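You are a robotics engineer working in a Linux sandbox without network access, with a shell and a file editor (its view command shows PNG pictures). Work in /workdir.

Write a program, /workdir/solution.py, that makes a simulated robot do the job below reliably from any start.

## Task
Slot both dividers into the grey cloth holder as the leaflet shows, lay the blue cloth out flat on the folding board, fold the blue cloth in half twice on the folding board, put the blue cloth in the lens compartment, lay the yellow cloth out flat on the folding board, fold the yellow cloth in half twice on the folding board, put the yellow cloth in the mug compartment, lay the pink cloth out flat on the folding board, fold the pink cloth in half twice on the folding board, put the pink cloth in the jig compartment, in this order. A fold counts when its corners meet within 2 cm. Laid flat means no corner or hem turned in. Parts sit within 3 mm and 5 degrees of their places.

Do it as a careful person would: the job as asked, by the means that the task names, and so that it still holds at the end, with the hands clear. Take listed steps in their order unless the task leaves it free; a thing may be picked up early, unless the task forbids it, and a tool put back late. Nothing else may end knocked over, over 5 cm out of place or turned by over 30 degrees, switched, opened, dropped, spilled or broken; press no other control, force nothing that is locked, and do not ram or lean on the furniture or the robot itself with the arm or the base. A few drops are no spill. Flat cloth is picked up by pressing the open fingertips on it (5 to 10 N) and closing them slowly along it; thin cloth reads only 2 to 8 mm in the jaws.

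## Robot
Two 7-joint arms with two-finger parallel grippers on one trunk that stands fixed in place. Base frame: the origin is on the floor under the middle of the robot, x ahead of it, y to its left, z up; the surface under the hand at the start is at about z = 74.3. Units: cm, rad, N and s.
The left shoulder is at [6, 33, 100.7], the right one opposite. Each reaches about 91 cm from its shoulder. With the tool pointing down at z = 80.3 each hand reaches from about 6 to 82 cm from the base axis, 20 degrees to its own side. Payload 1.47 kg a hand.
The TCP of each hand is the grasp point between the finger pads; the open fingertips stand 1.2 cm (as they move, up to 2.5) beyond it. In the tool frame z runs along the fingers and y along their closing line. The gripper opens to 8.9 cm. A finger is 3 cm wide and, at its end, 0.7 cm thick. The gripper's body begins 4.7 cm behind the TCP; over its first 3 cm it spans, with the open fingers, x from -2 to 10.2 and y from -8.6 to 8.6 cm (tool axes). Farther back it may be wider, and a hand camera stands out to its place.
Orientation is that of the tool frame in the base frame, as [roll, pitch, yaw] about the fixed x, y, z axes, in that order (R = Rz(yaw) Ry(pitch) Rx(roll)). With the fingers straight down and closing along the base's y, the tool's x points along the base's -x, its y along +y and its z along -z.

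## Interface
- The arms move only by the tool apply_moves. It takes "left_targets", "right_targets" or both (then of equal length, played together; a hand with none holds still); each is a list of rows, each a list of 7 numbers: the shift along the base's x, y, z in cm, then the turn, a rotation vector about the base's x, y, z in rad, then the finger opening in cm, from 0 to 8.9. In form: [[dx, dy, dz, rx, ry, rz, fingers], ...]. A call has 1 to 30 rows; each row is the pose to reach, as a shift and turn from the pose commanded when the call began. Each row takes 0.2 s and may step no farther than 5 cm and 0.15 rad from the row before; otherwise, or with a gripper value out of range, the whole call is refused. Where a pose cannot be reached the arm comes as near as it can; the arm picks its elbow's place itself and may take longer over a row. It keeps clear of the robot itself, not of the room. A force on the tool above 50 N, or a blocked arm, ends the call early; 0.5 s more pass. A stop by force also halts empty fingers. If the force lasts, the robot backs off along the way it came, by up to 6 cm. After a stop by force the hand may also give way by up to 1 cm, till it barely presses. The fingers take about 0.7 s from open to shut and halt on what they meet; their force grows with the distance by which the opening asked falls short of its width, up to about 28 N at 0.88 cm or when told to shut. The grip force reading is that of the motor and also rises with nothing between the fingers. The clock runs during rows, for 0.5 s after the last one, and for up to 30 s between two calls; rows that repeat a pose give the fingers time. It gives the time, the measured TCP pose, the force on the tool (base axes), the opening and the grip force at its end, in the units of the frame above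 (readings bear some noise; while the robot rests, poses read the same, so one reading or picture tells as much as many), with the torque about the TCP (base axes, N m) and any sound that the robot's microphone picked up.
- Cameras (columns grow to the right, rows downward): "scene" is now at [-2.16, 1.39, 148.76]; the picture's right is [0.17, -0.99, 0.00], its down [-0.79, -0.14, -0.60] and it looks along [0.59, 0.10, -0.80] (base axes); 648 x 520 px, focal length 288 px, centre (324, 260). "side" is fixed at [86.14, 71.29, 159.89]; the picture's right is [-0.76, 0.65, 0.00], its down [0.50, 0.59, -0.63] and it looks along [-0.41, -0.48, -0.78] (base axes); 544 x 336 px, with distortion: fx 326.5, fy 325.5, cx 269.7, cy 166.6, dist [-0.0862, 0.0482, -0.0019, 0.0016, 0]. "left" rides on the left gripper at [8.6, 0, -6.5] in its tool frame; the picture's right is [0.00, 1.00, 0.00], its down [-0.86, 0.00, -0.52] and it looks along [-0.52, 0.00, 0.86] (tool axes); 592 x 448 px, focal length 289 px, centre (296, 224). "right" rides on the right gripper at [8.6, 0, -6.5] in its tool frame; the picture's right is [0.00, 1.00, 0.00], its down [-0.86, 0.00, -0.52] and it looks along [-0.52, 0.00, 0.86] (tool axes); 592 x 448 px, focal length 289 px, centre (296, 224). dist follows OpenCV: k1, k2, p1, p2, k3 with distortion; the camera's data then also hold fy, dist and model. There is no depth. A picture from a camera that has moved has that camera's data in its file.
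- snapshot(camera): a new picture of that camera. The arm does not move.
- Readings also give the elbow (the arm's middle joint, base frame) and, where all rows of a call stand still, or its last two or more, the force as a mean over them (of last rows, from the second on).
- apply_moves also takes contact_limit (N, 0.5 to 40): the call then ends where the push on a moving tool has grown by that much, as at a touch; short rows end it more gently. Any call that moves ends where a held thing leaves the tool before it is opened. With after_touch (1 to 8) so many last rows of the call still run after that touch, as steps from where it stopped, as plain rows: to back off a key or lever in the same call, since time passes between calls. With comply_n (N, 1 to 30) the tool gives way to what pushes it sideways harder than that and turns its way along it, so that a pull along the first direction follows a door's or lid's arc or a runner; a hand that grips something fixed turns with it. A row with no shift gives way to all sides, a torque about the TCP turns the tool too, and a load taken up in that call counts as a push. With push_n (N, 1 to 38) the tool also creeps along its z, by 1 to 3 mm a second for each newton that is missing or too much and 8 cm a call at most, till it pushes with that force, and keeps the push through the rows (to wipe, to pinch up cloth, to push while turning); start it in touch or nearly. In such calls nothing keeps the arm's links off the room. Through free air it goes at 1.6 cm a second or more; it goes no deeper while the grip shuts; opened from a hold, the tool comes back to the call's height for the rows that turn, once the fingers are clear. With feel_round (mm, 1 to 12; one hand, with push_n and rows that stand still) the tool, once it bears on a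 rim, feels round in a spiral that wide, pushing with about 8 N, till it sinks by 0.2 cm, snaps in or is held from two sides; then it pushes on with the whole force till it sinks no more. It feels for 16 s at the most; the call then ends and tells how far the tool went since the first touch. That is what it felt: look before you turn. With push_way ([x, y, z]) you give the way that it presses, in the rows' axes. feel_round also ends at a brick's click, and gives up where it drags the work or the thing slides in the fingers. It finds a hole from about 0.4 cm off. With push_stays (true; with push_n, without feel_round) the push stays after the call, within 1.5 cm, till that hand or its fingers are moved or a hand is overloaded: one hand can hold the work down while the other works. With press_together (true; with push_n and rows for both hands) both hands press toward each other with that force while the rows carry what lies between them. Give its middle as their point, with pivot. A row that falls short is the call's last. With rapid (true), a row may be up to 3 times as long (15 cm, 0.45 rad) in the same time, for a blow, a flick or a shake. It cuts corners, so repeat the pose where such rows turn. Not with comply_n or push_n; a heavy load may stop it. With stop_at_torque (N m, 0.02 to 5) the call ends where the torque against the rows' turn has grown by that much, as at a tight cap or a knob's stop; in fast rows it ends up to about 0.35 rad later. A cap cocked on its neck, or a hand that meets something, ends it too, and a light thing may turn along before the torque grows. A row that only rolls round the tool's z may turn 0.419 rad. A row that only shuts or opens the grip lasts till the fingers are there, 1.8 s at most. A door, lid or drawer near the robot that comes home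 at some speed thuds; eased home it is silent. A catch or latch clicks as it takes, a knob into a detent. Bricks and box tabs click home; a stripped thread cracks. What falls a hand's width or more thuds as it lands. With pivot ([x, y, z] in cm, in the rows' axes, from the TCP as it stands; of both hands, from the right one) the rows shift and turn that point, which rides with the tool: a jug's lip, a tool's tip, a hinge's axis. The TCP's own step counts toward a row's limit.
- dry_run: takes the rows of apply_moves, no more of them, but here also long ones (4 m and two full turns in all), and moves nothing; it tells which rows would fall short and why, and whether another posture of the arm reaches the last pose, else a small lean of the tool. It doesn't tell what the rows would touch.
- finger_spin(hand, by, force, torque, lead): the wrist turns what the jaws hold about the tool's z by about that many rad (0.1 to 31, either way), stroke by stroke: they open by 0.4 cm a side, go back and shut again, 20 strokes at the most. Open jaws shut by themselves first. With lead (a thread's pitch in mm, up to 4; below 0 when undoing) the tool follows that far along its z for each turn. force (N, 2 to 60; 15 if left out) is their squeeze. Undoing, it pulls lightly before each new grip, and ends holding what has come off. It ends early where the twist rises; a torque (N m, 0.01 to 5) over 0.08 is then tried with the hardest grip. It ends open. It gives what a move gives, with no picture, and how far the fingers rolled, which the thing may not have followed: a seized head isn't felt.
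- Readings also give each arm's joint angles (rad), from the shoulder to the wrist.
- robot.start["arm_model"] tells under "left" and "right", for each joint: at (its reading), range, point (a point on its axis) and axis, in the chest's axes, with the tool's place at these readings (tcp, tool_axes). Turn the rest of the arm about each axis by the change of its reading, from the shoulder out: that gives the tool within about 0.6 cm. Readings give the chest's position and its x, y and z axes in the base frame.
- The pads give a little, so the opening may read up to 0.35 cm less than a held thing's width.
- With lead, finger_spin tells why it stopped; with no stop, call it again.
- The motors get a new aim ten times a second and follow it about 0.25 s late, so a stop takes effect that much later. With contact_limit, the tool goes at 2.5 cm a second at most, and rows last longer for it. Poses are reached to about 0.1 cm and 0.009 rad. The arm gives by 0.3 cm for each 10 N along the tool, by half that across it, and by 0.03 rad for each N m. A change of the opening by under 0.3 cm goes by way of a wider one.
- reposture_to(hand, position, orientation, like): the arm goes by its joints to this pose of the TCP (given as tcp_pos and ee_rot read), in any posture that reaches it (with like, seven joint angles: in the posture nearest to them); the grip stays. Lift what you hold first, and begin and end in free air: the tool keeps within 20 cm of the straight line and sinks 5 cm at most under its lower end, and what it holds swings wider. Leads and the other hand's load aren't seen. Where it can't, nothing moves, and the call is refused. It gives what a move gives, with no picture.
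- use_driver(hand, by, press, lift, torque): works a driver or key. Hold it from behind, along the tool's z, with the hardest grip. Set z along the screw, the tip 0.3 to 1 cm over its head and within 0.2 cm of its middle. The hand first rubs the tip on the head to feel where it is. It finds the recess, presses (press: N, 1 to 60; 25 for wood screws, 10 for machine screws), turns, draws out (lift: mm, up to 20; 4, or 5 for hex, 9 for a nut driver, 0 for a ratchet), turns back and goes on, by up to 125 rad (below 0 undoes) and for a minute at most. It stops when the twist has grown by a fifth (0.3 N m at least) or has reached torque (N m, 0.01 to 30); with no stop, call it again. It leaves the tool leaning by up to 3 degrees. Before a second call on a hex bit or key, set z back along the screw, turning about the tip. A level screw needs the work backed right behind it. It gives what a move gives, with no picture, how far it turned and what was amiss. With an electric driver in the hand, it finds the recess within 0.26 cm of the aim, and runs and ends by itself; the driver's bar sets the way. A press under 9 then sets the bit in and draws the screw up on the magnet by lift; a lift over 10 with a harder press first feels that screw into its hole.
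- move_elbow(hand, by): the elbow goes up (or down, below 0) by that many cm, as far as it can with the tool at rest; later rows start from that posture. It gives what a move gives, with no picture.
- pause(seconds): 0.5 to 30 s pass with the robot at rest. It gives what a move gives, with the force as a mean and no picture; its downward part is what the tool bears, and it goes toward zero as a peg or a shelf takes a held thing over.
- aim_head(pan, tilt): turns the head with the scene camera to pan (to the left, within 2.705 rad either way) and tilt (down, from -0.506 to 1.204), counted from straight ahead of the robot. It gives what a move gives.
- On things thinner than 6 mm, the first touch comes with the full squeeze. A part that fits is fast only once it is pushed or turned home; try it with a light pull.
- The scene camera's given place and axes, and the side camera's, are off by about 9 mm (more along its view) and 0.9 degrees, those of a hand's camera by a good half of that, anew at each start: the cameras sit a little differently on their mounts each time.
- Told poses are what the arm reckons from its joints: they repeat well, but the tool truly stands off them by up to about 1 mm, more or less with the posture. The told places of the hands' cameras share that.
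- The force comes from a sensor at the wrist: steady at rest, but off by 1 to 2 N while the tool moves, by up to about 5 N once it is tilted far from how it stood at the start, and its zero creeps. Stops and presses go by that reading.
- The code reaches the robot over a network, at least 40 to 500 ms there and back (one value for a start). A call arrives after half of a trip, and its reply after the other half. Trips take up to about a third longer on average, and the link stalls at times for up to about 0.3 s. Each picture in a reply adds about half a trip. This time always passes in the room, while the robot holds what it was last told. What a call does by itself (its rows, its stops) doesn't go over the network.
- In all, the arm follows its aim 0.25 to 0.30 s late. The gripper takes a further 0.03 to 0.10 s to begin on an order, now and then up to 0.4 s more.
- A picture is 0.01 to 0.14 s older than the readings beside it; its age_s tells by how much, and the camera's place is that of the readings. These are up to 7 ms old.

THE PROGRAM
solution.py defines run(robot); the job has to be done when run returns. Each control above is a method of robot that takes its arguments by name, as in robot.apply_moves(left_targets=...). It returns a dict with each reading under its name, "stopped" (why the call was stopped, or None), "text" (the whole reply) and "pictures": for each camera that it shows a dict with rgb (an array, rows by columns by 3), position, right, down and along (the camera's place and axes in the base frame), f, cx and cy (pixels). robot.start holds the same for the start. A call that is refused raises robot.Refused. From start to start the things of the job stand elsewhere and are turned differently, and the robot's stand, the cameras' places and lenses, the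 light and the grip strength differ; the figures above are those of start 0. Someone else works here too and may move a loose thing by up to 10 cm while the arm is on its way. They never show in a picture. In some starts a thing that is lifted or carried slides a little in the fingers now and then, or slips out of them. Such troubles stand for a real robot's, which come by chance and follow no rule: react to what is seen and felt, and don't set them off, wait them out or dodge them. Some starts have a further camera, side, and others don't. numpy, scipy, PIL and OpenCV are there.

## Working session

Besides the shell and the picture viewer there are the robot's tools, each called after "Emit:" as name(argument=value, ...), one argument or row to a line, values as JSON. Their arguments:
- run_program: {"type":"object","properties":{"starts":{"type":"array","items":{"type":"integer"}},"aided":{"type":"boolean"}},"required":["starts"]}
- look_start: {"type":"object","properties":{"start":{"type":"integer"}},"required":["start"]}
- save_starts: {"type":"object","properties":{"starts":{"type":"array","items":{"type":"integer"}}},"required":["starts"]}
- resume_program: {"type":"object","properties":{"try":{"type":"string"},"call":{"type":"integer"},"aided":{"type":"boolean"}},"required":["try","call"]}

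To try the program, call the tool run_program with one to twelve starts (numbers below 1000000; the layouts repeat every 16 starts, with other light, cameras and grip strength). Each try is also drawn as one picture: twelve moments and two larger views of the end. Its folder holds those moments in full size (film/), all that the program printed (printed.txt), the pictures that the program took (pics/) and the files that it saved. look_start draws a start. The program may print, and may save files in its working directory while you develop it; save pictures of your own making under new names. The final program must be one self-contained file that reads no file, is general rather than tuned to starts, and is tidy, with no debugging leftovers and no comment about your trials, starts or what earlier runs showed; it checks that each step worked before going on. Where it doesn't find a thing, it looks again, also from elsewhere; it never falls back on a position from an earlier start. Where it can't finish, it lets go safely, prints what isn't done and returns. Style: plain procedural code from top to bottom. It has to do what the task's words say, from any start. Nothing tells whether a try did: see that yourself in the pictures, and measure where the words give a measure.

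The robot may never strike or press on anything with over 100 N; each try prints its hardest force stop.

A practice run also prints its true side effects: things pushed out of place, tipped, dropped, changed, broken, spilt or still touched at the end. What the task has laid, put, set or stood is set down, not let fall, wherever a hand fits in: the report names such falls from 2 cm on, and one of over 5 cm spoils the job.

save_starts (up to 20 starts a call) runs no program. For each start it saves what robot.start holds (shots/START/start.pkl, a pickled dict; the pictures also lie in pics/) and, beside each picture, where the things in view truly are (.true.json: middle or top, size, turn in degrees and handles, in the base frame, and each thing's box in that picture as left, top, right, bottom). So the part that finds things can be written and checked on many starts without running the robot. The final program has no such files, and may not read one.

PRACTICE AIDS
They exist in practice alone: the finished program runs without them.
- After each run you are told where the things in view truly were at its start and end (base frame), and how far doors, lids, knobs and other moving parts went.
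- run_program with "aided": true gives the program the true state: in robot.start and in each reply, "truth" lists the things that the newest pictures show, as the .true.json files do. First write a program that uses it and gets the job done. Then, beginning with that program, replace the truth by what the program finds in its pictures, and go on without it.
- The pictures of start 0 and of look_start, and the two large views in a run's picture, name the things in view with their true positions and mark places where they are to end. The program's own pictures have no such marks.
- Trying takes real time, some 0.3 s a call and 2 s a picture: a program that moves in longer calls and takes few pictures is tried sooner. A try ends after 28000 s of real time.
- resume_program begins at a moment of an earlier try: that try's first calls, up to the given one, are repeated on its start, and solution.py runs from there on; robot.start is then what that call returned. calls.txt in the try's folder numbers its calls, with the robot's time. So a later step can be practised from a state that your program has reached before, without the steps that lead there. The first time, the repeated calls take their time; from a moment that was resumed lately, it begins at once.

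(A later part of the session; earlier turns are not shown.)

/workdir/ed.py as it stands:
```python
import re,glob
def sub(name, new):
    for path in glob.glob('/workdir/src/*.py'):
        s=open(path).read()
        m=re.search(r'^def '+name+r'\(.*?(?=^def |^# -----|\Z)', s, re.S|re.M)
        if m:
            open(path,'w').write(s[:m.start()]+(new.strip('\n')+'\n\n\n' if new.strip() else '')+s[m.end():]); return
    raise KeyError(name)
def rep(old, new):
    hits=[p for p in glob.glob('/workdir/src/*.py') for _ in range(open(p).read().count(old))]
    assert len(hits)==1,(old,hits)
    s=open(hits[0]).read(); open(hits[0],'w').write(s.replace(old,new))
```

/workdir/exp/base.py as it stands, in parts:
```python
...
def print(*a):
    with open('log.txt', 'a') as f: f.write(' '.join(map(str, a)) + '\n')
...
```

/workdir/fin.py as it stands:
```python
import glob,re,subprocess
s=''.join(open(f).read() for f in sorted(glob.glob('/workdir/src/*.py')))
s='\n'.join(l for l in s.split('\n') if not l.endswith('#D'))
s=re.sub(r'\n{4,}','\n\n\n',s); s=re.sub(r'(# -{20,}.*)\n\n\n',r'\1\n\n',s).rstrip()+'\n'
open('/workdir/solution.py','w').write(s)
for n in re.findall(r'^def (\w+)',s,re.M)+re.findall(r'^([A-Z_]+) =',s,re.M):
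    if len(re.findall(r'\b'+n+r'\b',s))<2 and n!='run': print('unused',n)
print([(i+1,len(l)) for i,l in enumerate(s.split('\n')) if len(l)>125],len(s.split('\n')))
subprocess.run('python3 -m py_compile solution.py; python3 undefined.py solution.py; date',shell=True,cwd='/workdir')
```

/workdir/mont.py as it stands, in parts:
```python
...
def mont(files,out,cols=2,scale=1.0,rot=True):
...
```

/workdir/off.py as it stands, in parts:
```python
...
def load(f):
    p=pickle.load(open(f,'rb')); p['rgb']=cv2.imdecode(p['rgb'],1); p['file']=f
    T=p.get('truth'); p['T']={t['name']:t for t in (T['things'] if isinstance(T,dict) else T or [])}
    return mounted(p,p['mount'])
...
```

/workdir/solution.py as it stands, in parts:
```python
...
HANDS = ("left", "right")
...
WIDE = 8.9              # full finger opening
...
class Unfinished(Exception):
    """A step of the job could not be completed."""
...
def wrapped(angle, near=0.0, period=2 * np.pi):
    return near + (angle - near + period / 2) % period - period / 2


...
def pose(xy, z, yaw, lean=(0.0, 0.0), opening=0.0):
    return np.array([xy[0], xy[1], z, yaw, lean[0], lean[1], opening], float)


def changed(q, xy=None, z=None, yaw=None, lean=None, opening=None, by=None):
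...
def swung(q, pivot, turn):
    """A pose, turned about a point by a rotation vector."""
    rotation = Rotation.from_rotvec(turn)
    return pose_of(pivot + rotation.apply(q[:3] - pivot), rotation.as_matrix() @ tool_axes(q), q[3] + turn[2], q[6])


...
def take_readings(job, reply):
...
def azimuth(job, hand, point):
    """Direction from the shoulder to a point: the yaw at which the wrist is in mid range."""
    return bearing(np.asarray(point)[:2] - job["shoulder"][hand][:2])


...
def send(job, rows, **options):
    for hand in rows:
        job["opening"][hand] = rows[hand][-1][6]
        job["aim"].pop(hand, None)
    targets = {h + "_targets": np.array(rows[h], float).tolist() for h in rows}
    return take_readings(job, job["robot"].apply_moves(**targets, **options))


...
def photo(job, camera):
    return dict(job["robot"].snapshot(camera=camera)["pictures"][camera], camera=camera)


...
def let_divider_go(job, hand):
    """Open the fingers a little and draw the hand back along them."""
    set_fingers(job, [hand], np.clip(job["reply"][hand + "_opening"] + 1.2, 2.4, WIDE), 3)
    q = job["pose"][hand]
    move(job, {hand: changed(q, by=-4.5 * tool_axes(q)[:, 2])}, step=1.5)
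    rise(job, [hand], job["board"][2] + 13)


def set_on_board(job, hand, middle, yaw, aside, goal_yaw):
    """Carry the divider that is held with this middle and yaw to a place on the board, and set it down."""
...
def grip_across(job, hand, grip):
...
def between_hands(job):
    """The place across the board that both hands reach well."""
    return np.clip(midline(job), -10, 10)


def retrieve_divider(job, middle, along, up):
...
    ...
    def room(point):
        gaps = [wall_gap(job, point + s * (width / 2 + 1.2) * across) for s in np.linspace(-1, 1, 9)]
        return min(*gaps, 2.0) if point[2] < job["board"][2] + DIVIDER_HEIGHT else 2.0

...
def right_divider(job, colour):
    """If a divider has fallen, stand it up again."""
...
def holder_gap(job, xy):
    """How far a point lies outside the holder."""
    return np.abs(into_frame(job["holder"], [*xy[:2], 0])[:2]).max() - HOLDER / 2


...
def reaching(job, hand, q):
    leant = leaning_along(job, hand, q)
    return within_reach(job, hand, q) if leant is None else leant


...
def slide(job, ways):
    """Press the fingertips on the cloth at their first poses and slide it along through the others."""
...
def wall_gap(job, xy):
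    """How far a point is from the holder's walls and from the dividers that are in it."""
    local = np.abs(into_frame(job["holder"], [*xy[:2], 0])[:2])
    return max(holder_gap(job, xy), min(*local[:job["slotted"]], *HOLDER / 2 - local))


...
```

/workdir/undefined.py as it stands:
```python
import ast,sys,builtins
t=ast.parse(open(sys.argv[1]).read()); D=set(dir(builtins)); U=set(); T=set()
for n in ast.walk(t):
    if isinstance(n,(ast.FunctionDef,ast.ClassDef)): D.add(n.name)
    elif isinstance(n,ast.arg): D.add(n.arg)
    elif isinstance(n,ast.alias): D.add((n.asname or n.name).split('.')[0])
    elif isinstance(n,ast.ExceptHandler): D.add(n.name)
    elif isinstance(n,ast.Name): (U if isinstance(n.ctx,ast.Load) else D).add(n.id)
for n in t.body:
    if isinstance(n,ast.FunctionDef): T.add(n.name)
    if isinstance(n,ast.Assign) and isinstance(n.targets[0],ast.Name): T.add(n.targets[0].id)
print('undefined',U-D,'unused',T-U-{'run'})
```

```bash
cd /workdir; cmp solution.py final_064.py && echo restored; sed -n '48,120p' runs/065_start316/calls.txt | cut -d' ' -f1,2,4 | sed 's/apply_moves/m/;s/snapshot/PIC/' | tr '\n' ';'; python3 - <<'E'
from mont import mont
import glob,os
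fs=sorted(glob.glob('runs/065_start316/pics/*.png'),key=lambda f:int(os.path.basename(f).split('_')[0]))
print(len(fs))
mont(fs[20:36],'m316.png',4,0.62)
E
cat src/40_dividers.py
```

```text
restored
48 102.0 m;49 104.9 m;50 105.0 PIC;51 108.1 m;52 108.2 PIC;53 109.8 m;54 109.8 PIC;55 111.3 m;56 111.3 PIC;57 114.6 m;58 117.7 reposture_to;59 121.8 m;60 123.4 m;61 127.2 m;62 129.0 m;63 130.4 m;64 132.0 m;65 136.4 m;66 136.4 PIC;67 139.4 m;68 139.4 PIC;69 141.1 m;70 141.1 PIC;71 142.6 m;72 142.6 PIC;73 147.3 m;74 150.1 m;75 153.7 m;76 157.2 m;77 159.0 m;78 160.4 m;79 161.2 m;80 163.6 m;81 163.7 PIC;82 167.4 m;83 167.5 PIC;84 169.2 m;85 169.2 PIC;86 170.7 m;87 170.7 PIC;88 173.8 m;89 178.4 m;90 180.0 m;91 183.1 m;92 184.9 m;93 186.3 m;94 187.9 m;95 192.3 m;96 192.4 PIC;97 195.4 m;98 198.9 reposture_to;99 199.0 PIC;100 200.6 m;101 200.7 PIC;102 202.1 m;103 202.2 PIC;104 206.2 m;105 211.3 m;106 213.3 m;107 216.8 m;108 218.6 m;109 219.8 m;110 220.9 m;111 224.6 m;112 224.6 PIC;113 228.4 m;114 228.4 PIC;115 230.1 m;116 230.1 PIC;117 231.6 m;118 231.6 PIC;119 235.1 m;120 239.7 m;269
# ---------------------------------------------------------------- dividers

def divider_outlines(view, colour, z, slack):
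    """Outlines, as if at this height, of what has a divider's colour and about its length."""
    points = level_grid(view["eye"][:2] - (40, 95), view["eye"][:2] + 95, z, 3)
    strength = colourfulness(view, colour) / 0.3
    if colour == "orange":      # its glow tints the table and the dark rack
        strength *= 0.55 * (view["rgb"][..., 0] > 0.33 * np.median(view["rgb"]))
    strength = cv2.morphologyEx(strength, cv2.MORPH_CLOSE, np.ones((5, 5)))
    for outline in patches(resample(view, strength, points)[0] > 1, 100):
        rough = points[outline[:, 1], outline[:, 0], :2]
        short, long = sorted(cv2.minAreaRect(rough.astype(np.float32))[1])
        if short < 12 and abs(long - DIVIDER_LENGTH) < slack:
            fine = level_grid(rough.min(axis=0) - 1, rough.max(axis=0) + 1, z, 20)
            outline = patches(resample(view, strength, fine)[0] > 1, 0)[0]
            yield fine[outline[:, 1], outline[:, 0], :2]


def find_divider(view, colour, z, slack):
    """The middle and yaw of a divider's top edge, if it is seen whole near this height, or None."""
    for outline in divider_outlines(view, colour, z, slack + 3):
        edge = outline - view["eye"][:2]
        along = np.linalg.svd(edge - edge.mean(axis=0), full_matrices=False)[2][0]
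        away = np.array([-along[1], along[0]])
        away *= np.sign(edge.mean(axis=0) @ away)
        u, v = edge @ along, edge @ away
        far = (v > v.mean()) & (np.abs(u - u.mean()) < 13)
        for limit in (0.4, 0.2, 0.1):
            line = np.polyfit(u[far], v[far], 1)
            off = np.abs(np.polyval(line, u) - v)
            far = (v > v.mean()) & (off < max(limit * slack, np.percentile(off, 5)))
        ends = u[off < 0.4 * slack]
        if far.sum() < 400 or abs(np.ptp(ends) - DIVIDER_LENGTH) > slack:
            continue
        mid = (ends.min() + ends.max()) / 2
        middle = view["eye"][:2] + mid * along + (np.polyval(line, mid) - DIVIDER_THICK / 2) * away
        return np.array([*middle, z, bearing(along + line[0] * away)])
    return None


def divider_view(job, frame, slant=0.17):
    """A close look at a divider, from a little before its face."""
    facing = wrapped(frame[3] + np.pi / 2, azimuth(job, "right", frame), np.pi)
    return look_at(job, "right", frame[:3] - np.append(5 * heading(facing), 0), 30, facing, slant * heading(facing))


def edge_grip(top, yaw, offset, lean, pitch=0.0):
    """The pose that holds an upright divider by its top edge, some way back from its middle."""
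    along = np.append(heading(yaw), 0)
    axes = Rotation.from_rotvec(pitch * along).as_matrix() @ tool_axes(pose(top, 0, yaw, lean * along))
    return pose_of(top[:3] - offset * along - [0, 0, 2.6 - lean], axes, yaw, 0)


def plan_divider(job, frame, seat):
    """Hand, grip and seated pose for a divider, with the hand as upright as its reach allows."""
    def comfortable(hand, q):
        return 21 < stretch(job, hand, q) < ARM_LENGTH - 1.2 and abs(q[3] - azimuth(job, hand, q)) < 2.5

    def yaws(hand, place):
        ahead = azimuth(job, hand, place)
        return sorted((wrapped(place[3] + flip, ahead) for flip in (0, np.pi)), key=lambda yaw: abs(yaw - ahead))

    holds = itertools.product(HANDS, (3.5, 5, 6.5, 8, 9.5), np.arange(0, 0.61, 0.1), np.arange(-8, 9) * 0.03)
    for hand, offset, lean, pitch in sorted(holds, key=lambda h: 3 * SIDE[h[0]] + h[1] / 6 + 2 * h[2] + 90 * h[3] ** 2):
        pairs = itertools.product(yaws(hand, frame), yaws(hand, seat))
        for yaw, seat_yaw in sorted(pairs, key=lambda pair: round(abs(pair[0] - pair[1]) / 1.5)):
            grip, seated = edge_grip(frame, yaw, offset, lean, pitch), edge_grip(seat, seat_yaw, offset, lean)
            if comfortable(hand, grip) and comfortable(hand, dipped(seated, seat, DIP, 0)):
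                return hand, grip, seated
    raise Unfinished("it stands out of reach")


def holds_divider(job, hand):
    return abs(job["reply"][hand + "_opening"] - DIVIDER_THICK) < 0.25


def dipped(q, seat, tilt, depth):
    """A seated pose, raised and tipped so that the divider's near end is this deep under the rim."""
    along = np.append(heading(q[3]), 0)
    corner = seat[:3] - DIVIDER_LENGTH / 2 * along - [0, 0, DIVIDER_HEIGHT]
    return changed(swung(q, corner, tilt * np.cross(along, UP)), by=(0, 0, DIVIDER_HEIGHT - depth))


def fetch_divider(job, hand, grip, seated, seat):
    """Pick the divider up and bring it over its slots. True if it is still held there."""
    park(job, [OTHER[hand]])
    ready = changed(grip, opening=2.4)
    move(job, {hand: [changed(ready, by=(*-4 * heading(azimuth(job, hand, grip)), 11)), changed(ready, by=(0, 0, 4))]})
    if not move(job, {hand: ready}, step=1, contact_limit=6):
        return False
    set_fingers(job, [hand], 0, 3)
    if not holds_divider(job, hand):
        return False
    move(job, {hand: changed(grip, by=(0, 0, 2.5))}, step=0.8)
    along = heading(seated[3])
    offset, lean = (seat - seated[:4])[:2] @ along, seated[4:6] @ along
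    over = [edge_grip(seat + [0, 0, 6.5, 0], yaw, offset, lean) for yaw in np.linspace(grip[3], seated[3], 6)]
    move(job, {hand: [changed(grip, z=over[0][2]), *over]}, step=3.5)
    return holds_divider(job, hand)


def pitching_torque(job, hand):
    """The torque on the hand that would turn a held divider in its own plane."""
    return np.array(job["reply"][hand + "_ft_torque"]) @ tool_axes(job["pose"][hand])[:, 1]


def insert_divider(job, hand, seated, seat):
    """Dip the near end into its slot, keep it against the wall and lower the far end into the other."""
    back = -np.append(heading(seated[3]), 0)
    first = changed(dipped(seated, seat, DIP, 1.1), by=-0.3 * back)
    move(job, {hand: changed(first, by=(0, 0, 2.2))}, step=0.7, hold=2)
    free = pitching_torque(job, hand)
    move(job, {hand: first}, step=0.5, hold=2)
    if abs(pitching_torque(job, hand) - free) > 0.24:
        return False
    if move(job, {hand: changed(first, by=1.2 * back)}, step=0.06, contact_limit=3):
        return False
    shift = (job["pose"][hand] - first)[:3] @ back - 0.3
    level = changed(dipped(seated, seat, 0, 1.3), by=(shift + 0.12) * back)
    move(job, {hand: level}, step=0.2, turn=0.012, push_n=3, push_way=back.tolist())
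    level = changed(job["pose"][hand], by=-0.06 * back)
    move(job, {hand: changed(level, z=seated[2] - 0.3)}, step=0.3, comply_n=1.5, contact_limit=12)
    return holds_divider(job, hand) and job["pose"][hand][2] < seated[2] + 0.9


def let_divider_go(job, hand):
    """Open the fingers a little and draw the hand back along them."""
    set_fingers(job, [hand], np.clip(job["reply"][hand + "_opening"] + 1.2, 2.4, WIDE), 3)
    q = job["pose"][hand]
    move(job, {hand: changed(q, by=-4.5 * tool_axes(q)[:, 2])}, step=1.5)
    rise(job, [hand], job["board"][2] + 13)


def set_on_board(job, hand, middle, yaw, aside, goal_yaw):
    """Carry the divider that is held with this middle and yaw to a place on the board, and set it down."""
    rise(job, [hand], job["board"][2] + 10, step=1)
    place = from_frame(job["board"], [0, aside, 0])
    over = changed(commanded(job, hand), by=place[:2] - middle[:2])
    turn = wrapped(job["board"][3] + goal_yaw - yaw, azimuth(job, hand, place) - over[3], np.pi)
    way = [swung(over, place, angle * UP) for angle in np.linspace(0, turn, 6)]
    move(job, {hand: [*(within_reach(job, hand, q) for q in way), changed(way[-1], z=place[2] + 5.5)]}, step=3.5)
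    touch_down(job, hand, place[2] - 1, force=9)


def pressed_home(job, seat):
    """Press on both ends of a divider. True if they are both level with the holder's rim."""
    yaw = wrapped(seat[3] + np.pi / 2, azimuth(job, "right", seat), np.pi)
    rise(job, ["right"], seat[2] + 6)
    for end in (-13, 13):
        over = within_reach(job, "right", pose(seat[:2] + end * heading(seat[3]), seat[2] + 6, yaw))
        move(job, {"right": [over, changed(over, z=seat[2] + 1.2)]})
        top = touch_down(job, "right", seat[2] - 0.7, force=8)
        rise(job, ["right"], seat[2] + 6)
        if top is None or top > seat[2] + 0.38:
            return False
    return True


def sits_in_slots(job, colour, seat):
    frame = find_divider(divider_view(job, seat), colour, seat[2], 1.5)
    if frame is None:
        return False
    askew = abs(wrapped(frame[3] - seat[3], 0, np.pi)) * DIVIDER_LENGTH / 2
    return abs(into_frame(seat, frame[:3])[1]) + askew < 0.55 and pressed_home(job, frame)


def without_floor(job, view):
    """The view, with no colour where it shows the floor in front of the table."""
    pixels = np.dstack(np.meshgrid(*map(np.arange, view["rgb"].shape[1::-1])))
    beyond = on_board(job, on_level(view, pixels, job["table"]))[..., :1] > job["front"] - 1
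    return dict(view, rgb=np.where(beyond, view["rgb"], view["rgb"].mean(axis=2, keepdims=True)))


def sight_divider(job, colour):
    """Roughly where a divider is, or None."""
    def finder(view):
        return find_divider(without_floor(job, view), colour, job["board"][2] + DIVIDER_HEIGHT, 5)

    park(job)
    frame = head_search(job, finder)
    if frame is None:
        places = from_frame(job["board"], [[16, 0, 0], [16, -20, 0], [16, 20, 0]])
        frame = hand_search(job, finder, [job["holder"][:3], *places])
    return frame


def locate_divider(job, colour):
    """Where a divider stands, from a close look, or None."""
    frame = sight_divider(job, colour)
    for _ in range(3):
        if frame is None:
            break
        view = divider_view(job, frame)
        close = find_divider(view, colour, frame[2], 1.5)
        if close is not None and np.linalg.norm((close - frame)[:2]) < 5:
            return close
        frame = find_divider(view, colour, frame[2], 5)
    return None


def divider_pose(job, colour, frame):
    """A divider's middle and the directions of its length and its top edge, however it lies near a frame; or None."""
    box = np.array(list(itertools.product((-0.5, 0.5), repeat=3))) * (DIVIDER_LENGTH, DIVIDER_HEIGHT, DIVIDER_THICK)
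    ways = heading(frame[3] + bearing(heading(np.arange(24) * np.pi / 12) * [[1], [4]]))
    views = [divider_view(job, frame, slant) for slant in (0.25, -0.05, -0.35)]
    sights = [(view, outline) for view in views for outline in divider_outlines(view, colour, frame[2], 8)]
    if len(sights) < 2:
        return None

    def misfit(x):
        corners = x[:3] + Rotation.from_euler("xyz", x[3:]).apply(box)
        hidden = np.concatenate([(on_level(view, project(view, corners), frame[2])[:, :2] @ ways).max(axis=0)
                                 - (outline @ ways).max(axis=0) for view, outline in sights])
        return np.where(hidden > 0, 0.4 * np.tanh(hidden / 0.4), hidden)

    fits = [least_squares(misfit, [*frame[:2], frame[2] - 2, roll, 0, frame[3]], loss="soft_l1", f_scale=0.2)
            for roll in (-0.8, 0, 0.8, 1.6)]
    best = min(fits, key=lambda fit: fit.cost).x
    middle, (along, up, _) = best[:3], Rotation.from_euler("xyz", best[3:]).as_matrix().T
    patch = level_grid((-1, 0.7), (1, 1.7), 0, 10)[..., :2] @ [along, up]
    solid = [sum(resample(view, colourfulness(view, colour), middle + side * patch)[0].mean(axis=0).min()
                 for view in views) for side in (NOTCH[colour], -NOTCH[colour])]
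    return middle, along, up if solid[0] < solid[1] else -up


def grip_across(job, hand, grip):
    """Lower the open fingers round a divider, to the grip or the ground, and shut them. True if they hold it."""
    park(job, [OTHER[hand]])
    if move(job, {hand: [within_reach(job, hand, changed(grip, by=(0, 0, 14))), changed(grip, by=(0, 0, 6))]}):
        touch_down(job, hand, grip[2], step=0.4)
        set_fingers(job, [hand], 0, 8)
    return job["opening"][hand] == 0 and job["reply"][hand + "_opening"] > 0.15


def between_hands(job):
    """The place across the board that both hands reach well."""
    return np.clip(midline(job), -10, 10)


def retrieve_divider(job, middle, along, up):
    """Bring a fallen divider on to the board, or slide it away from walls that leave the fingers no room."""
    yaw, across = bearing(along), unit(np.cross(UP, along))
    width, height = DIVIDER_THICK + DIVIDER_HEIGHT * np.abs([up @ across, up[2]])

    def room(point):
        gaps = [wall_gap(job, point + s * (width / 2 + 1.2) * across) for s in np.linspace(-1, 1, 9)]
        return min(*gaps, 2.0) if point[2] < job["board"][2] + DIVIDER_HEIGHT else 2.0

    def effort(hand, offset):
        point = middle + offset * along
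        reach = np.linalg.norm((point - job["shoulder"][hand])[:2])
        return max(reach, 66) + abs(offset) / 6 + SIDE[hand] - 9 * room(point)

    hand, offset = min(itertools.product(HANDS, (0, 4, -4, 7, -7)), key=lambda hold: effort(*hold))
    point, level = middle + offset * along, np.cross(along, np.append(heading(yaw), 0))
    if room(point) < 1.9:
        shift = max((-3.5 * across, 3.5 * across), key=lambda s: wall_gap(job, point + s))
        press = pose(point, point[2] + height / 2, wrapped(yaw + np.pi / 2, azimuth(job, hand, point), np.pi),
                     opening=4)
        slide(job, {hand: [press, changed(press, by=shift)]})
        return
    grip = pose(point, point[2] - min(height / 2 + 1.1, 2.6 - height / 2),
                wrapped(yaw, azimuth(job, hand, point), np.pi), opening=max(width + 0.8, 2.4))
    if grip_across(job, hand, reaching(job, hand, swung(grip, point, -level))):
        lifted = changed(swung(job["pose"][hand], point, level), by=(0, 0, 5))
        move(job, {hand: within_reach(job, hand, lifted)}, step=1)
        set_on_board(job, hand, middle, yaw, between_hands(job), 0)
    let_divider_go(job, hand)


def stand_up(job, middle, along, up):
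    """One hand lifts the flat divider and tips it halfway up; the other takes its top edge and sets it down."""
    yaw = wrapped(bearing(along), job["board"][3], np.pi)
    ahead = np.append(heading(yaw), 0)
    taker = "left" if np.cross(ahead, up)[2] > 0 else "right"
    hand, halfway = OTHER[taker], SIDE[taker] * np.pi / 4 * ahead
    if grip_across(job, hand, pose(middle + 3.5 * ahead, job["board"][2] - 1, yaw, opening=DIVIDER_HEIGHT + 1.2)):
        held = changed(job["pose"][hand], by=(0, 0, 7))
        middle = np.append(held[:2] - 3.5 * ahead[:2], job["board"][2] + 7 + DIVIDER_THICK)
        upright = edge_grip(middle + DIVIDER_HEIGHT / 2 * UP, yaw, 3.5, 0.2)
        way = [swung(changed(upright, by=(0, 0, z), opening=2.4), middle, -halfway) for z in (12, 4, 0)]
        if (move(job, {hand: [held, swung(held, middle, halfway)]}, step=1.5) and move(job, {taker: way[:2]})
                and move(job, {taker: way[2]}, step=1, contact_limit=6)):
            set_fingers(job, [taker], 0, 3)
            snap(job, ["scene", taker], "handover")  #D
        if holds_divider(job, taker):
            hand, held = taker, upright
        let_divider_go(job, OTHER[hand])
        park(job, [OTHER[hand]])
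        move(job, {hand: held})
        set_on_board(job, hand, middle, yaw, 0, np.pi / 2)
    let_divider_go(job, hand)


def right_divider(job, colour):
    """If a divider has fallen, stand it up again."""
    for _ in range(6):
        frame = sight_divider(job, colour)
        found = None if frame is None else divider_pose(job, colour, frame)
        if found is None:
            continue
        middle, along, up = found
        log("@pose", rnd(middle), rnd(along), rnd(up)); show(colour + " divider")  #D
        ends = middle + np.outer((-1, 1), DIVIDER_LENGTH / 2 * along)
        height = ends[:, 2].max() - job["board"][2]
        if abs(up[2]) > 0.97 and height < DIVIDER_HEIGHT / 2 + 0.9:
            return
        if height < 0.9 and np.all(np.abs(on_board(job, ends) - (0, between_hands(job))) < (DIVIDER_LENGTH / 2 + 3, 3)):
            stand_up(job, middle, along, up)
        else:
            retrieve_divider(job, middle, along, up)


def slot_divider(job, colour):
    home = job["holder"] + [0, 0, 0, SLOTS[colour]]
    home[2] = job["level"]["right"] + HOLDER_FLOOR + DIVIDER_HEIGHT
    for aside, askew in ((0, 0), (0, 0), (0, 0), (0, 1), (0, -1), (1, 0), (-1, 0), (0, 0), (0, 0)):
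        frame = locate_divider(job, colour)
        if frame is not None:
            seat = home + [*0.25 * aside * heading(home[3] + np.pi / 2), 0, 0.015 * askew]
            hand, grip, seated = plan_divider(job, frame, seat)
            inserted = fetch_divider(job, hand, grip, seated, seat) and insert_divider(job, hand, seated, seat)
            if not inserted and holds_divider(job, hand):
                set_on_board(job, hand, seat, seat[3], 0, np.pi / 2)
            let_divider_go(job, hand)
            park(job, ["left"])
            if inserted and sits_in_slots(job, colour, seat):
                job["slotted"] += 1
                return
        right_divider(job, colour)
    raise Unfinished("it would not go into its slots")
```

View /workdir/m316.png

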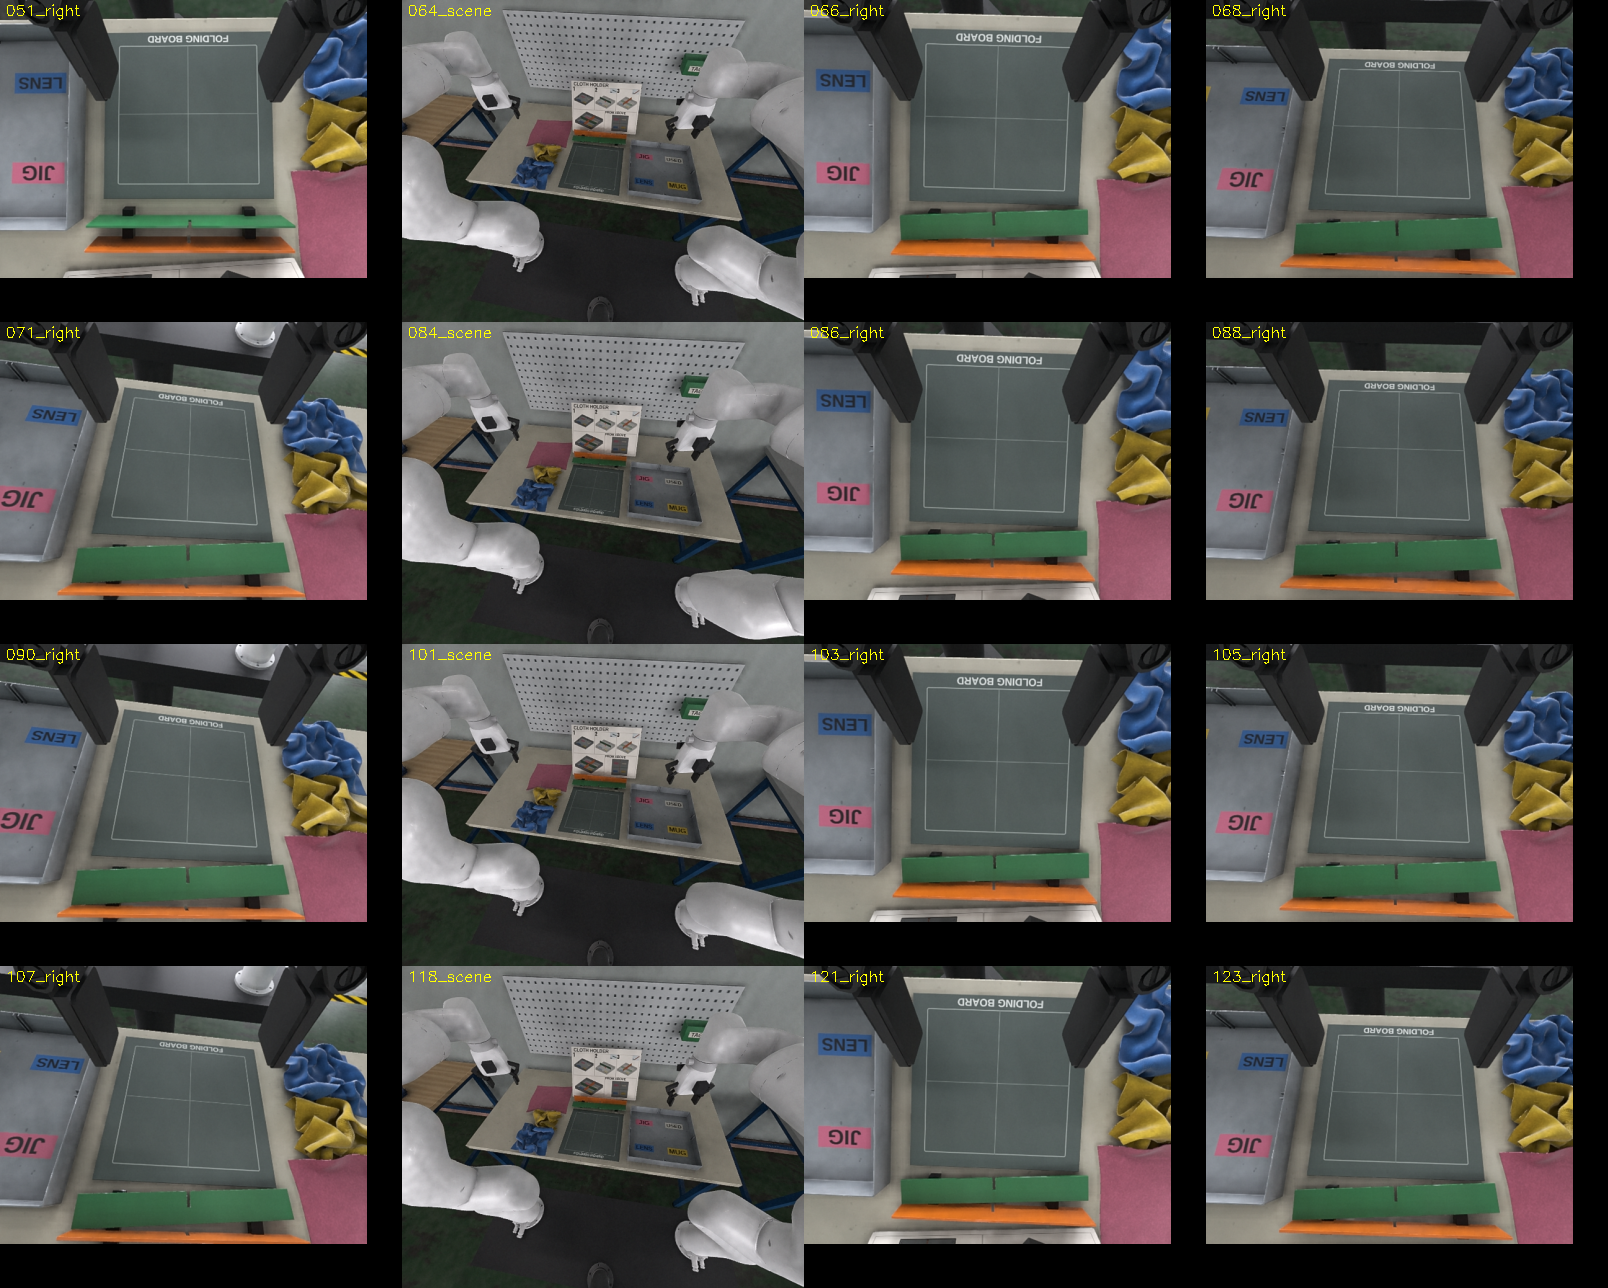

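View /workdir/runs/065_start316/film.png

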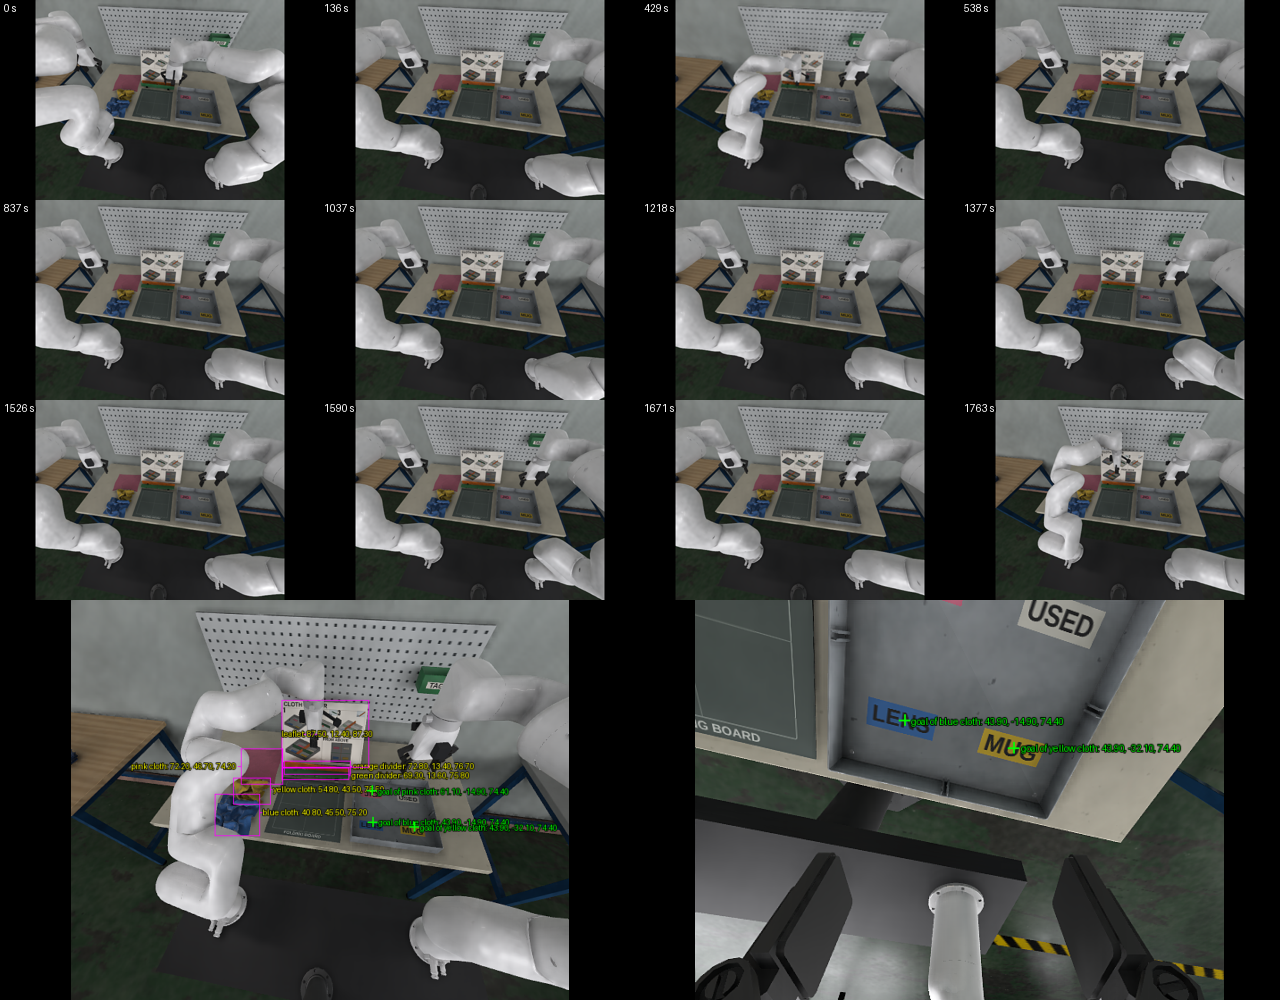

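```bash
cd /workdir; python3 - <<'E'
from ed import *
rep('''def retrieve_divider(job, middle, along, up):
    """Bring a fallen divider on to the board, or slide it away from walls that leave the fingers no room."""''','''def retrieve_divider(job, middle, along, up):
    """Bring a fallen divider on to the board, or slide it away from whatever leaves the fingers no room."""''')
rep('''    if room(point) < 1.9:
        shift = max((-3.5 * across, 3.5 * across), key=lambda s: wall_gap(job, point + s))
        press = pose(point, point[2] + height / 2, wrapped(yaw + np.pi / 2, azimuth(job, hand, point), np.pi),
                     opening=4)
''','''    press = pose(point, point[2] + height / 2, wrapped(yaw + np.pi / 2, azimuth(job, hand, point), np.pi), opening=4)
    if room(point) < 1.9:
        shift = max((-3.5 * across, 3.5 * across), key=lambda s: wall_gap(job, point + s))
''')
rep('''    if grip_across(job, hand, reaching(job, hand, swung(grip, point, -level))):
''','''    held = grip_across(job, hand, reaching(job, hand, swung(grip, point, -level)))
    if held:
''')
rep('''        set_on_board(job, hand, middle, yaw, between_hands(job), 0)
    let_divider_go(job, hand)
''','''        set_on_board(job, hand, middle, yaw, between_hands(job), 0)
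    let_divider_go(job, hand)
    if not held and abs(up[2]) < 0.7 and holder_gap(job, point) > 8:
        slide(job, {hand: [press, changed(press, by=3.5 * np.sign((job["board"][:3] - point) @ across) * across)]})
''')
E
python3 fin.py; cp solution.py final_066.py; python3 - <<'E'
import pickle,numpy as np
st=pickle.load(open('shots/300/start.pkl','rb'))
sh={h:(np.array(st["chest position"])+np.array(st["arm_model"][h]["point"][0])@np.array(st["chest axes"])).round(2).tolist() for h in('left','right')}
s=open('solution.py').read()
s+='''

def run(robot):
    import time
    t0 = time.monotonic()
    job = {"robot": robot, "pose": {}, "aim": {}, "shoulder": {h: np.array(v) for h, v in %r.items()}, "mount": {}, "slotted": 0}
    job["opening"] = {h: min(robot.start[h + "_opening"], WIDE) for h in HANDS}
    take_readings(job, robot.start)
    job.update(board=np.array([50, 13.5, 74.3, 0]), holder=np.array([52.5, -23.5, 74.4, 0]), table=74.0, front=-19.0, level={h: 74.3 for h in HANDS})
    g = globals()
    def traced(name):
        f = g[name]
        def w(job, *a, **k):
            if time.monotonic() - t0 > 170:
                raise Unfinished("test cut-off")
            r = f(job, *a, **k)
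            if name != "send":
                print(name, np.round(r, 2).tolist() if isinstance(r, tuple) else r, job["reply"]["time"])
            return r
        g[name] = w
    for n in ("divider_pose", "grip_across", "slide", "set_on_board", "stand_up", "send"): traced(n)
    try:
        right_divider(job, "green")
    except Unfinished as e:
        print("unfinished", e)
''' % sh
open('solution.py','w').write(s)
E
python3 -m py_compile solution.py
```

```text
undefined set() unused set()
[] 2020
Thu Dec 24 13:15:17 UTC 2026
```

Emit:
resume_program(
  try="065_start316",
  call=49,
)

```text
start 316: the program ran to its end; ended at 304 s after 100 calls; force stops 0; side effects: none; picture: runs/066_start316/film.png
truly, at the start (base frame, cm): green divider middle [69.1, 13.6, 76.6], turned -90.0 degrees; orange divider middle [73.0, 13.5, 76.6], turned -90.0 degrees; blue cloth middle [40.8, 45.5, 75.2], its own corners [[48.9, 37.6, 74.1], [50.7, 55.1, 74.1], [32.7, 55.0, 74.1], [31.6, 35.3, 74.1]], 50% lying open; folding board top [50.0, 13.5, 74.3], turned 90.0 degrees; lens compartment top [43.9, -14.9, 74.4], turned 90.0 degrees; yellow cloth middle [54.8, 43.5, 75.5], its own corners [[49.0, 34.5, 74.1], [58.7, 34.6, 74.1], [60.0, 50.8, 74.1], [49.6, 49.2, 74.1]], 31% lying open; mug compartment top [43.9, -32.1, 74.4], turned 90.0 degrees; pink cloth middle [72.2, 46.7, 74.2], its own corners [[87.1, 35.0, 74.1], [84.1, 60.8, 74.2], [58.0, 57.6, 74.6], [60.9, 32.7, 74.2]], 100% lying open; jig compartment top [61.1, -14.9, 74.4], turned 90.0 degrees; leaflet middle [87.5, 12.4, 87.3], turned -86.0 degrees
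truly, at the end (base frame, cm): green divider middle [50.1, 13.5, 76.5], turned 90.0 degrees; orange divider middle [73.0, 13.5, 76.6], turned -90.0 degrees; blue cloth middle [40.8, 45.5, 75.2], its own corners [[48.9, 37.6, 74.1], [50.7, 55.1, 74.1], [32.7, 55.0, 74.1], [31.6, 35.3, 74.1]], 50% lying open; folding board top [50.0, 13.5, 74.3], turned 90.0 degrees; lens compartment top [43.9, -14.9, 74.4], turned 90.0 degrees; yellow cloth middle [54.8, 43.5, 75.5], its own corners [[49.0, 34.5, 74.1], [58.7, 34.6, 74.1], [60.0, 50.8, 74.1], [49.6, 49.2, 74.1]], 31% lying open; mug compartment top [43.9, -32.1, 74.4], turned 90.0 degrees; pink cloth middle [72.2, 46.7, 74.2], its own corners [[87.1, 35.0, 74.1], [84.1, 60.8, 74.2], [58.0, 57.6, 74.6], [60.9, 32.7, 74.2]], 100% lying open; jig compartment top [61.1, -14.9, 74.4], turned 90.0 degrees
divider_pose [[69.38, 13.93, 75.37], [-0.05, 1.0, 0.0], [-0.99, -0.05, 0.13]] 111.3
grip_across False 128.3
slide None 146.1
divider_pose [[65.99, 13.69, 75.0], [-0.05, 1.0, -0.02], [-0.95, -0.05, -0.32]] 155.2
grip_across True 169.1
set_on_board None 183.4
divider_pose [[50.03, 3.65, 74.14], [-1.0, 0.01, 0.01], [-0.01, -0.98, 0.17]] 196.8
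grip_across True 211.1
set_on_board None 234.2
stand_up None 238.3
divider_pose [[50.2, 2.46, 74.17], [1.0, 0.04, -0.01], [0.04, -0.99, 0.16]] 249.1
grip_across True 262.1
set_on_board None 291.0
stand_up None 294.9
divider_pose [[50.09, 13.74, 76.22], [0.01, 1.0, 0.0], [-0.01, -0.0, 1.0]] 304.4
```

```bash
cd /workdir; cp final_064.py solution.py
```

```text
(no output)
```

```bash
cd /workdir; cp final_066.py solution.py; python3 -m py_compile solution.py && python3 undefined.py solution.py; grep -nE "#D|DBG|mark\(|log\(|snap\(|open\(|import time|cut-off|truth|pickle" solution.py; grep -c "^def run" solution.py; awk 'length>120' solution.py | wc -l; diff final_064.py solution.py; timeout 40 python3 fake.py | tail -1; cmp solution.py final_066.py && echo final-in-place; tail -18 solution.py
```

```text
undefined set() unused set()
1052:    light = resample(view, np.log(view["rgb"].astype(np.float32).max(axis=2) + 5), points)[0]
1386:def pull_open(job, outline, attempt):
1654:            pull_open(job, outline, attempt)
1863:def pin_and_open(job, hand, goal, hold, floor):
1972:    pin_and_open(job, "right", goal, hold, floor)
1
0
806c806
<     """Bring a fallen divider on to the board, or slide it away from walls that leave the fingers no room."""
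---
>     """Bring a fallen divider on to the board, or slide it away from whatever leaves the fingers no room."""
820a821
>     press = pose(point, point[2] + height / 2, wrapped(yaw + np.pi / 2, azimuth(job, hand, point), np.pi), opening=4)
823,824d823
<         press = pose(point, point[2] + height / 2, wrapped(yaw + np.pi / 2, azimuth(job, hand, point), np.pi),
<                      opening=4)
829c828,829
<     if grip_across(job, hand, reaching(job, hand, swung(grip, point, -level))):
---
>     held = grip_across(job, hand, reaching(job, hand, swung(grip, point, -level)))
>     if held:
833a834,835
>     if not held and abs(up[2]) < 0.7 and holder_gap(job, point) > 8:
>         slide(job, {hand: [press, changed(press, by=3.5 * np.sign((job["board"][:3] - point) @ across) * across)]})
135303.0778
final-in-place
        set_fingers(job, [hand], min(job["reply"][hand + "_opening"] + 2, WIDE), 3)
        rise(job, [hand], WORK_LEVEL + 20, step=2)


def run(robot):
    job = connect(robot)
    steps = [(f"slot the {colour} divider", slot_divider, colour) for colour in SLOTS]
    steps += [(f"lay out, fold and stow the {colour} cloth", put_away, colour) for colour in LABELS]
    try:
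        survey(job)
        while steps:
            _, step, colour = steps[0]
            step(job, colour)
            steps.pop(0)
        park(job)
    except (Unfinished, robot.Refused) as trouble:
        let_all_go(job)
        print(f"Stopped, as {trouble}. Not done: " + "; ".join(text for text, _, _ in steps))
```

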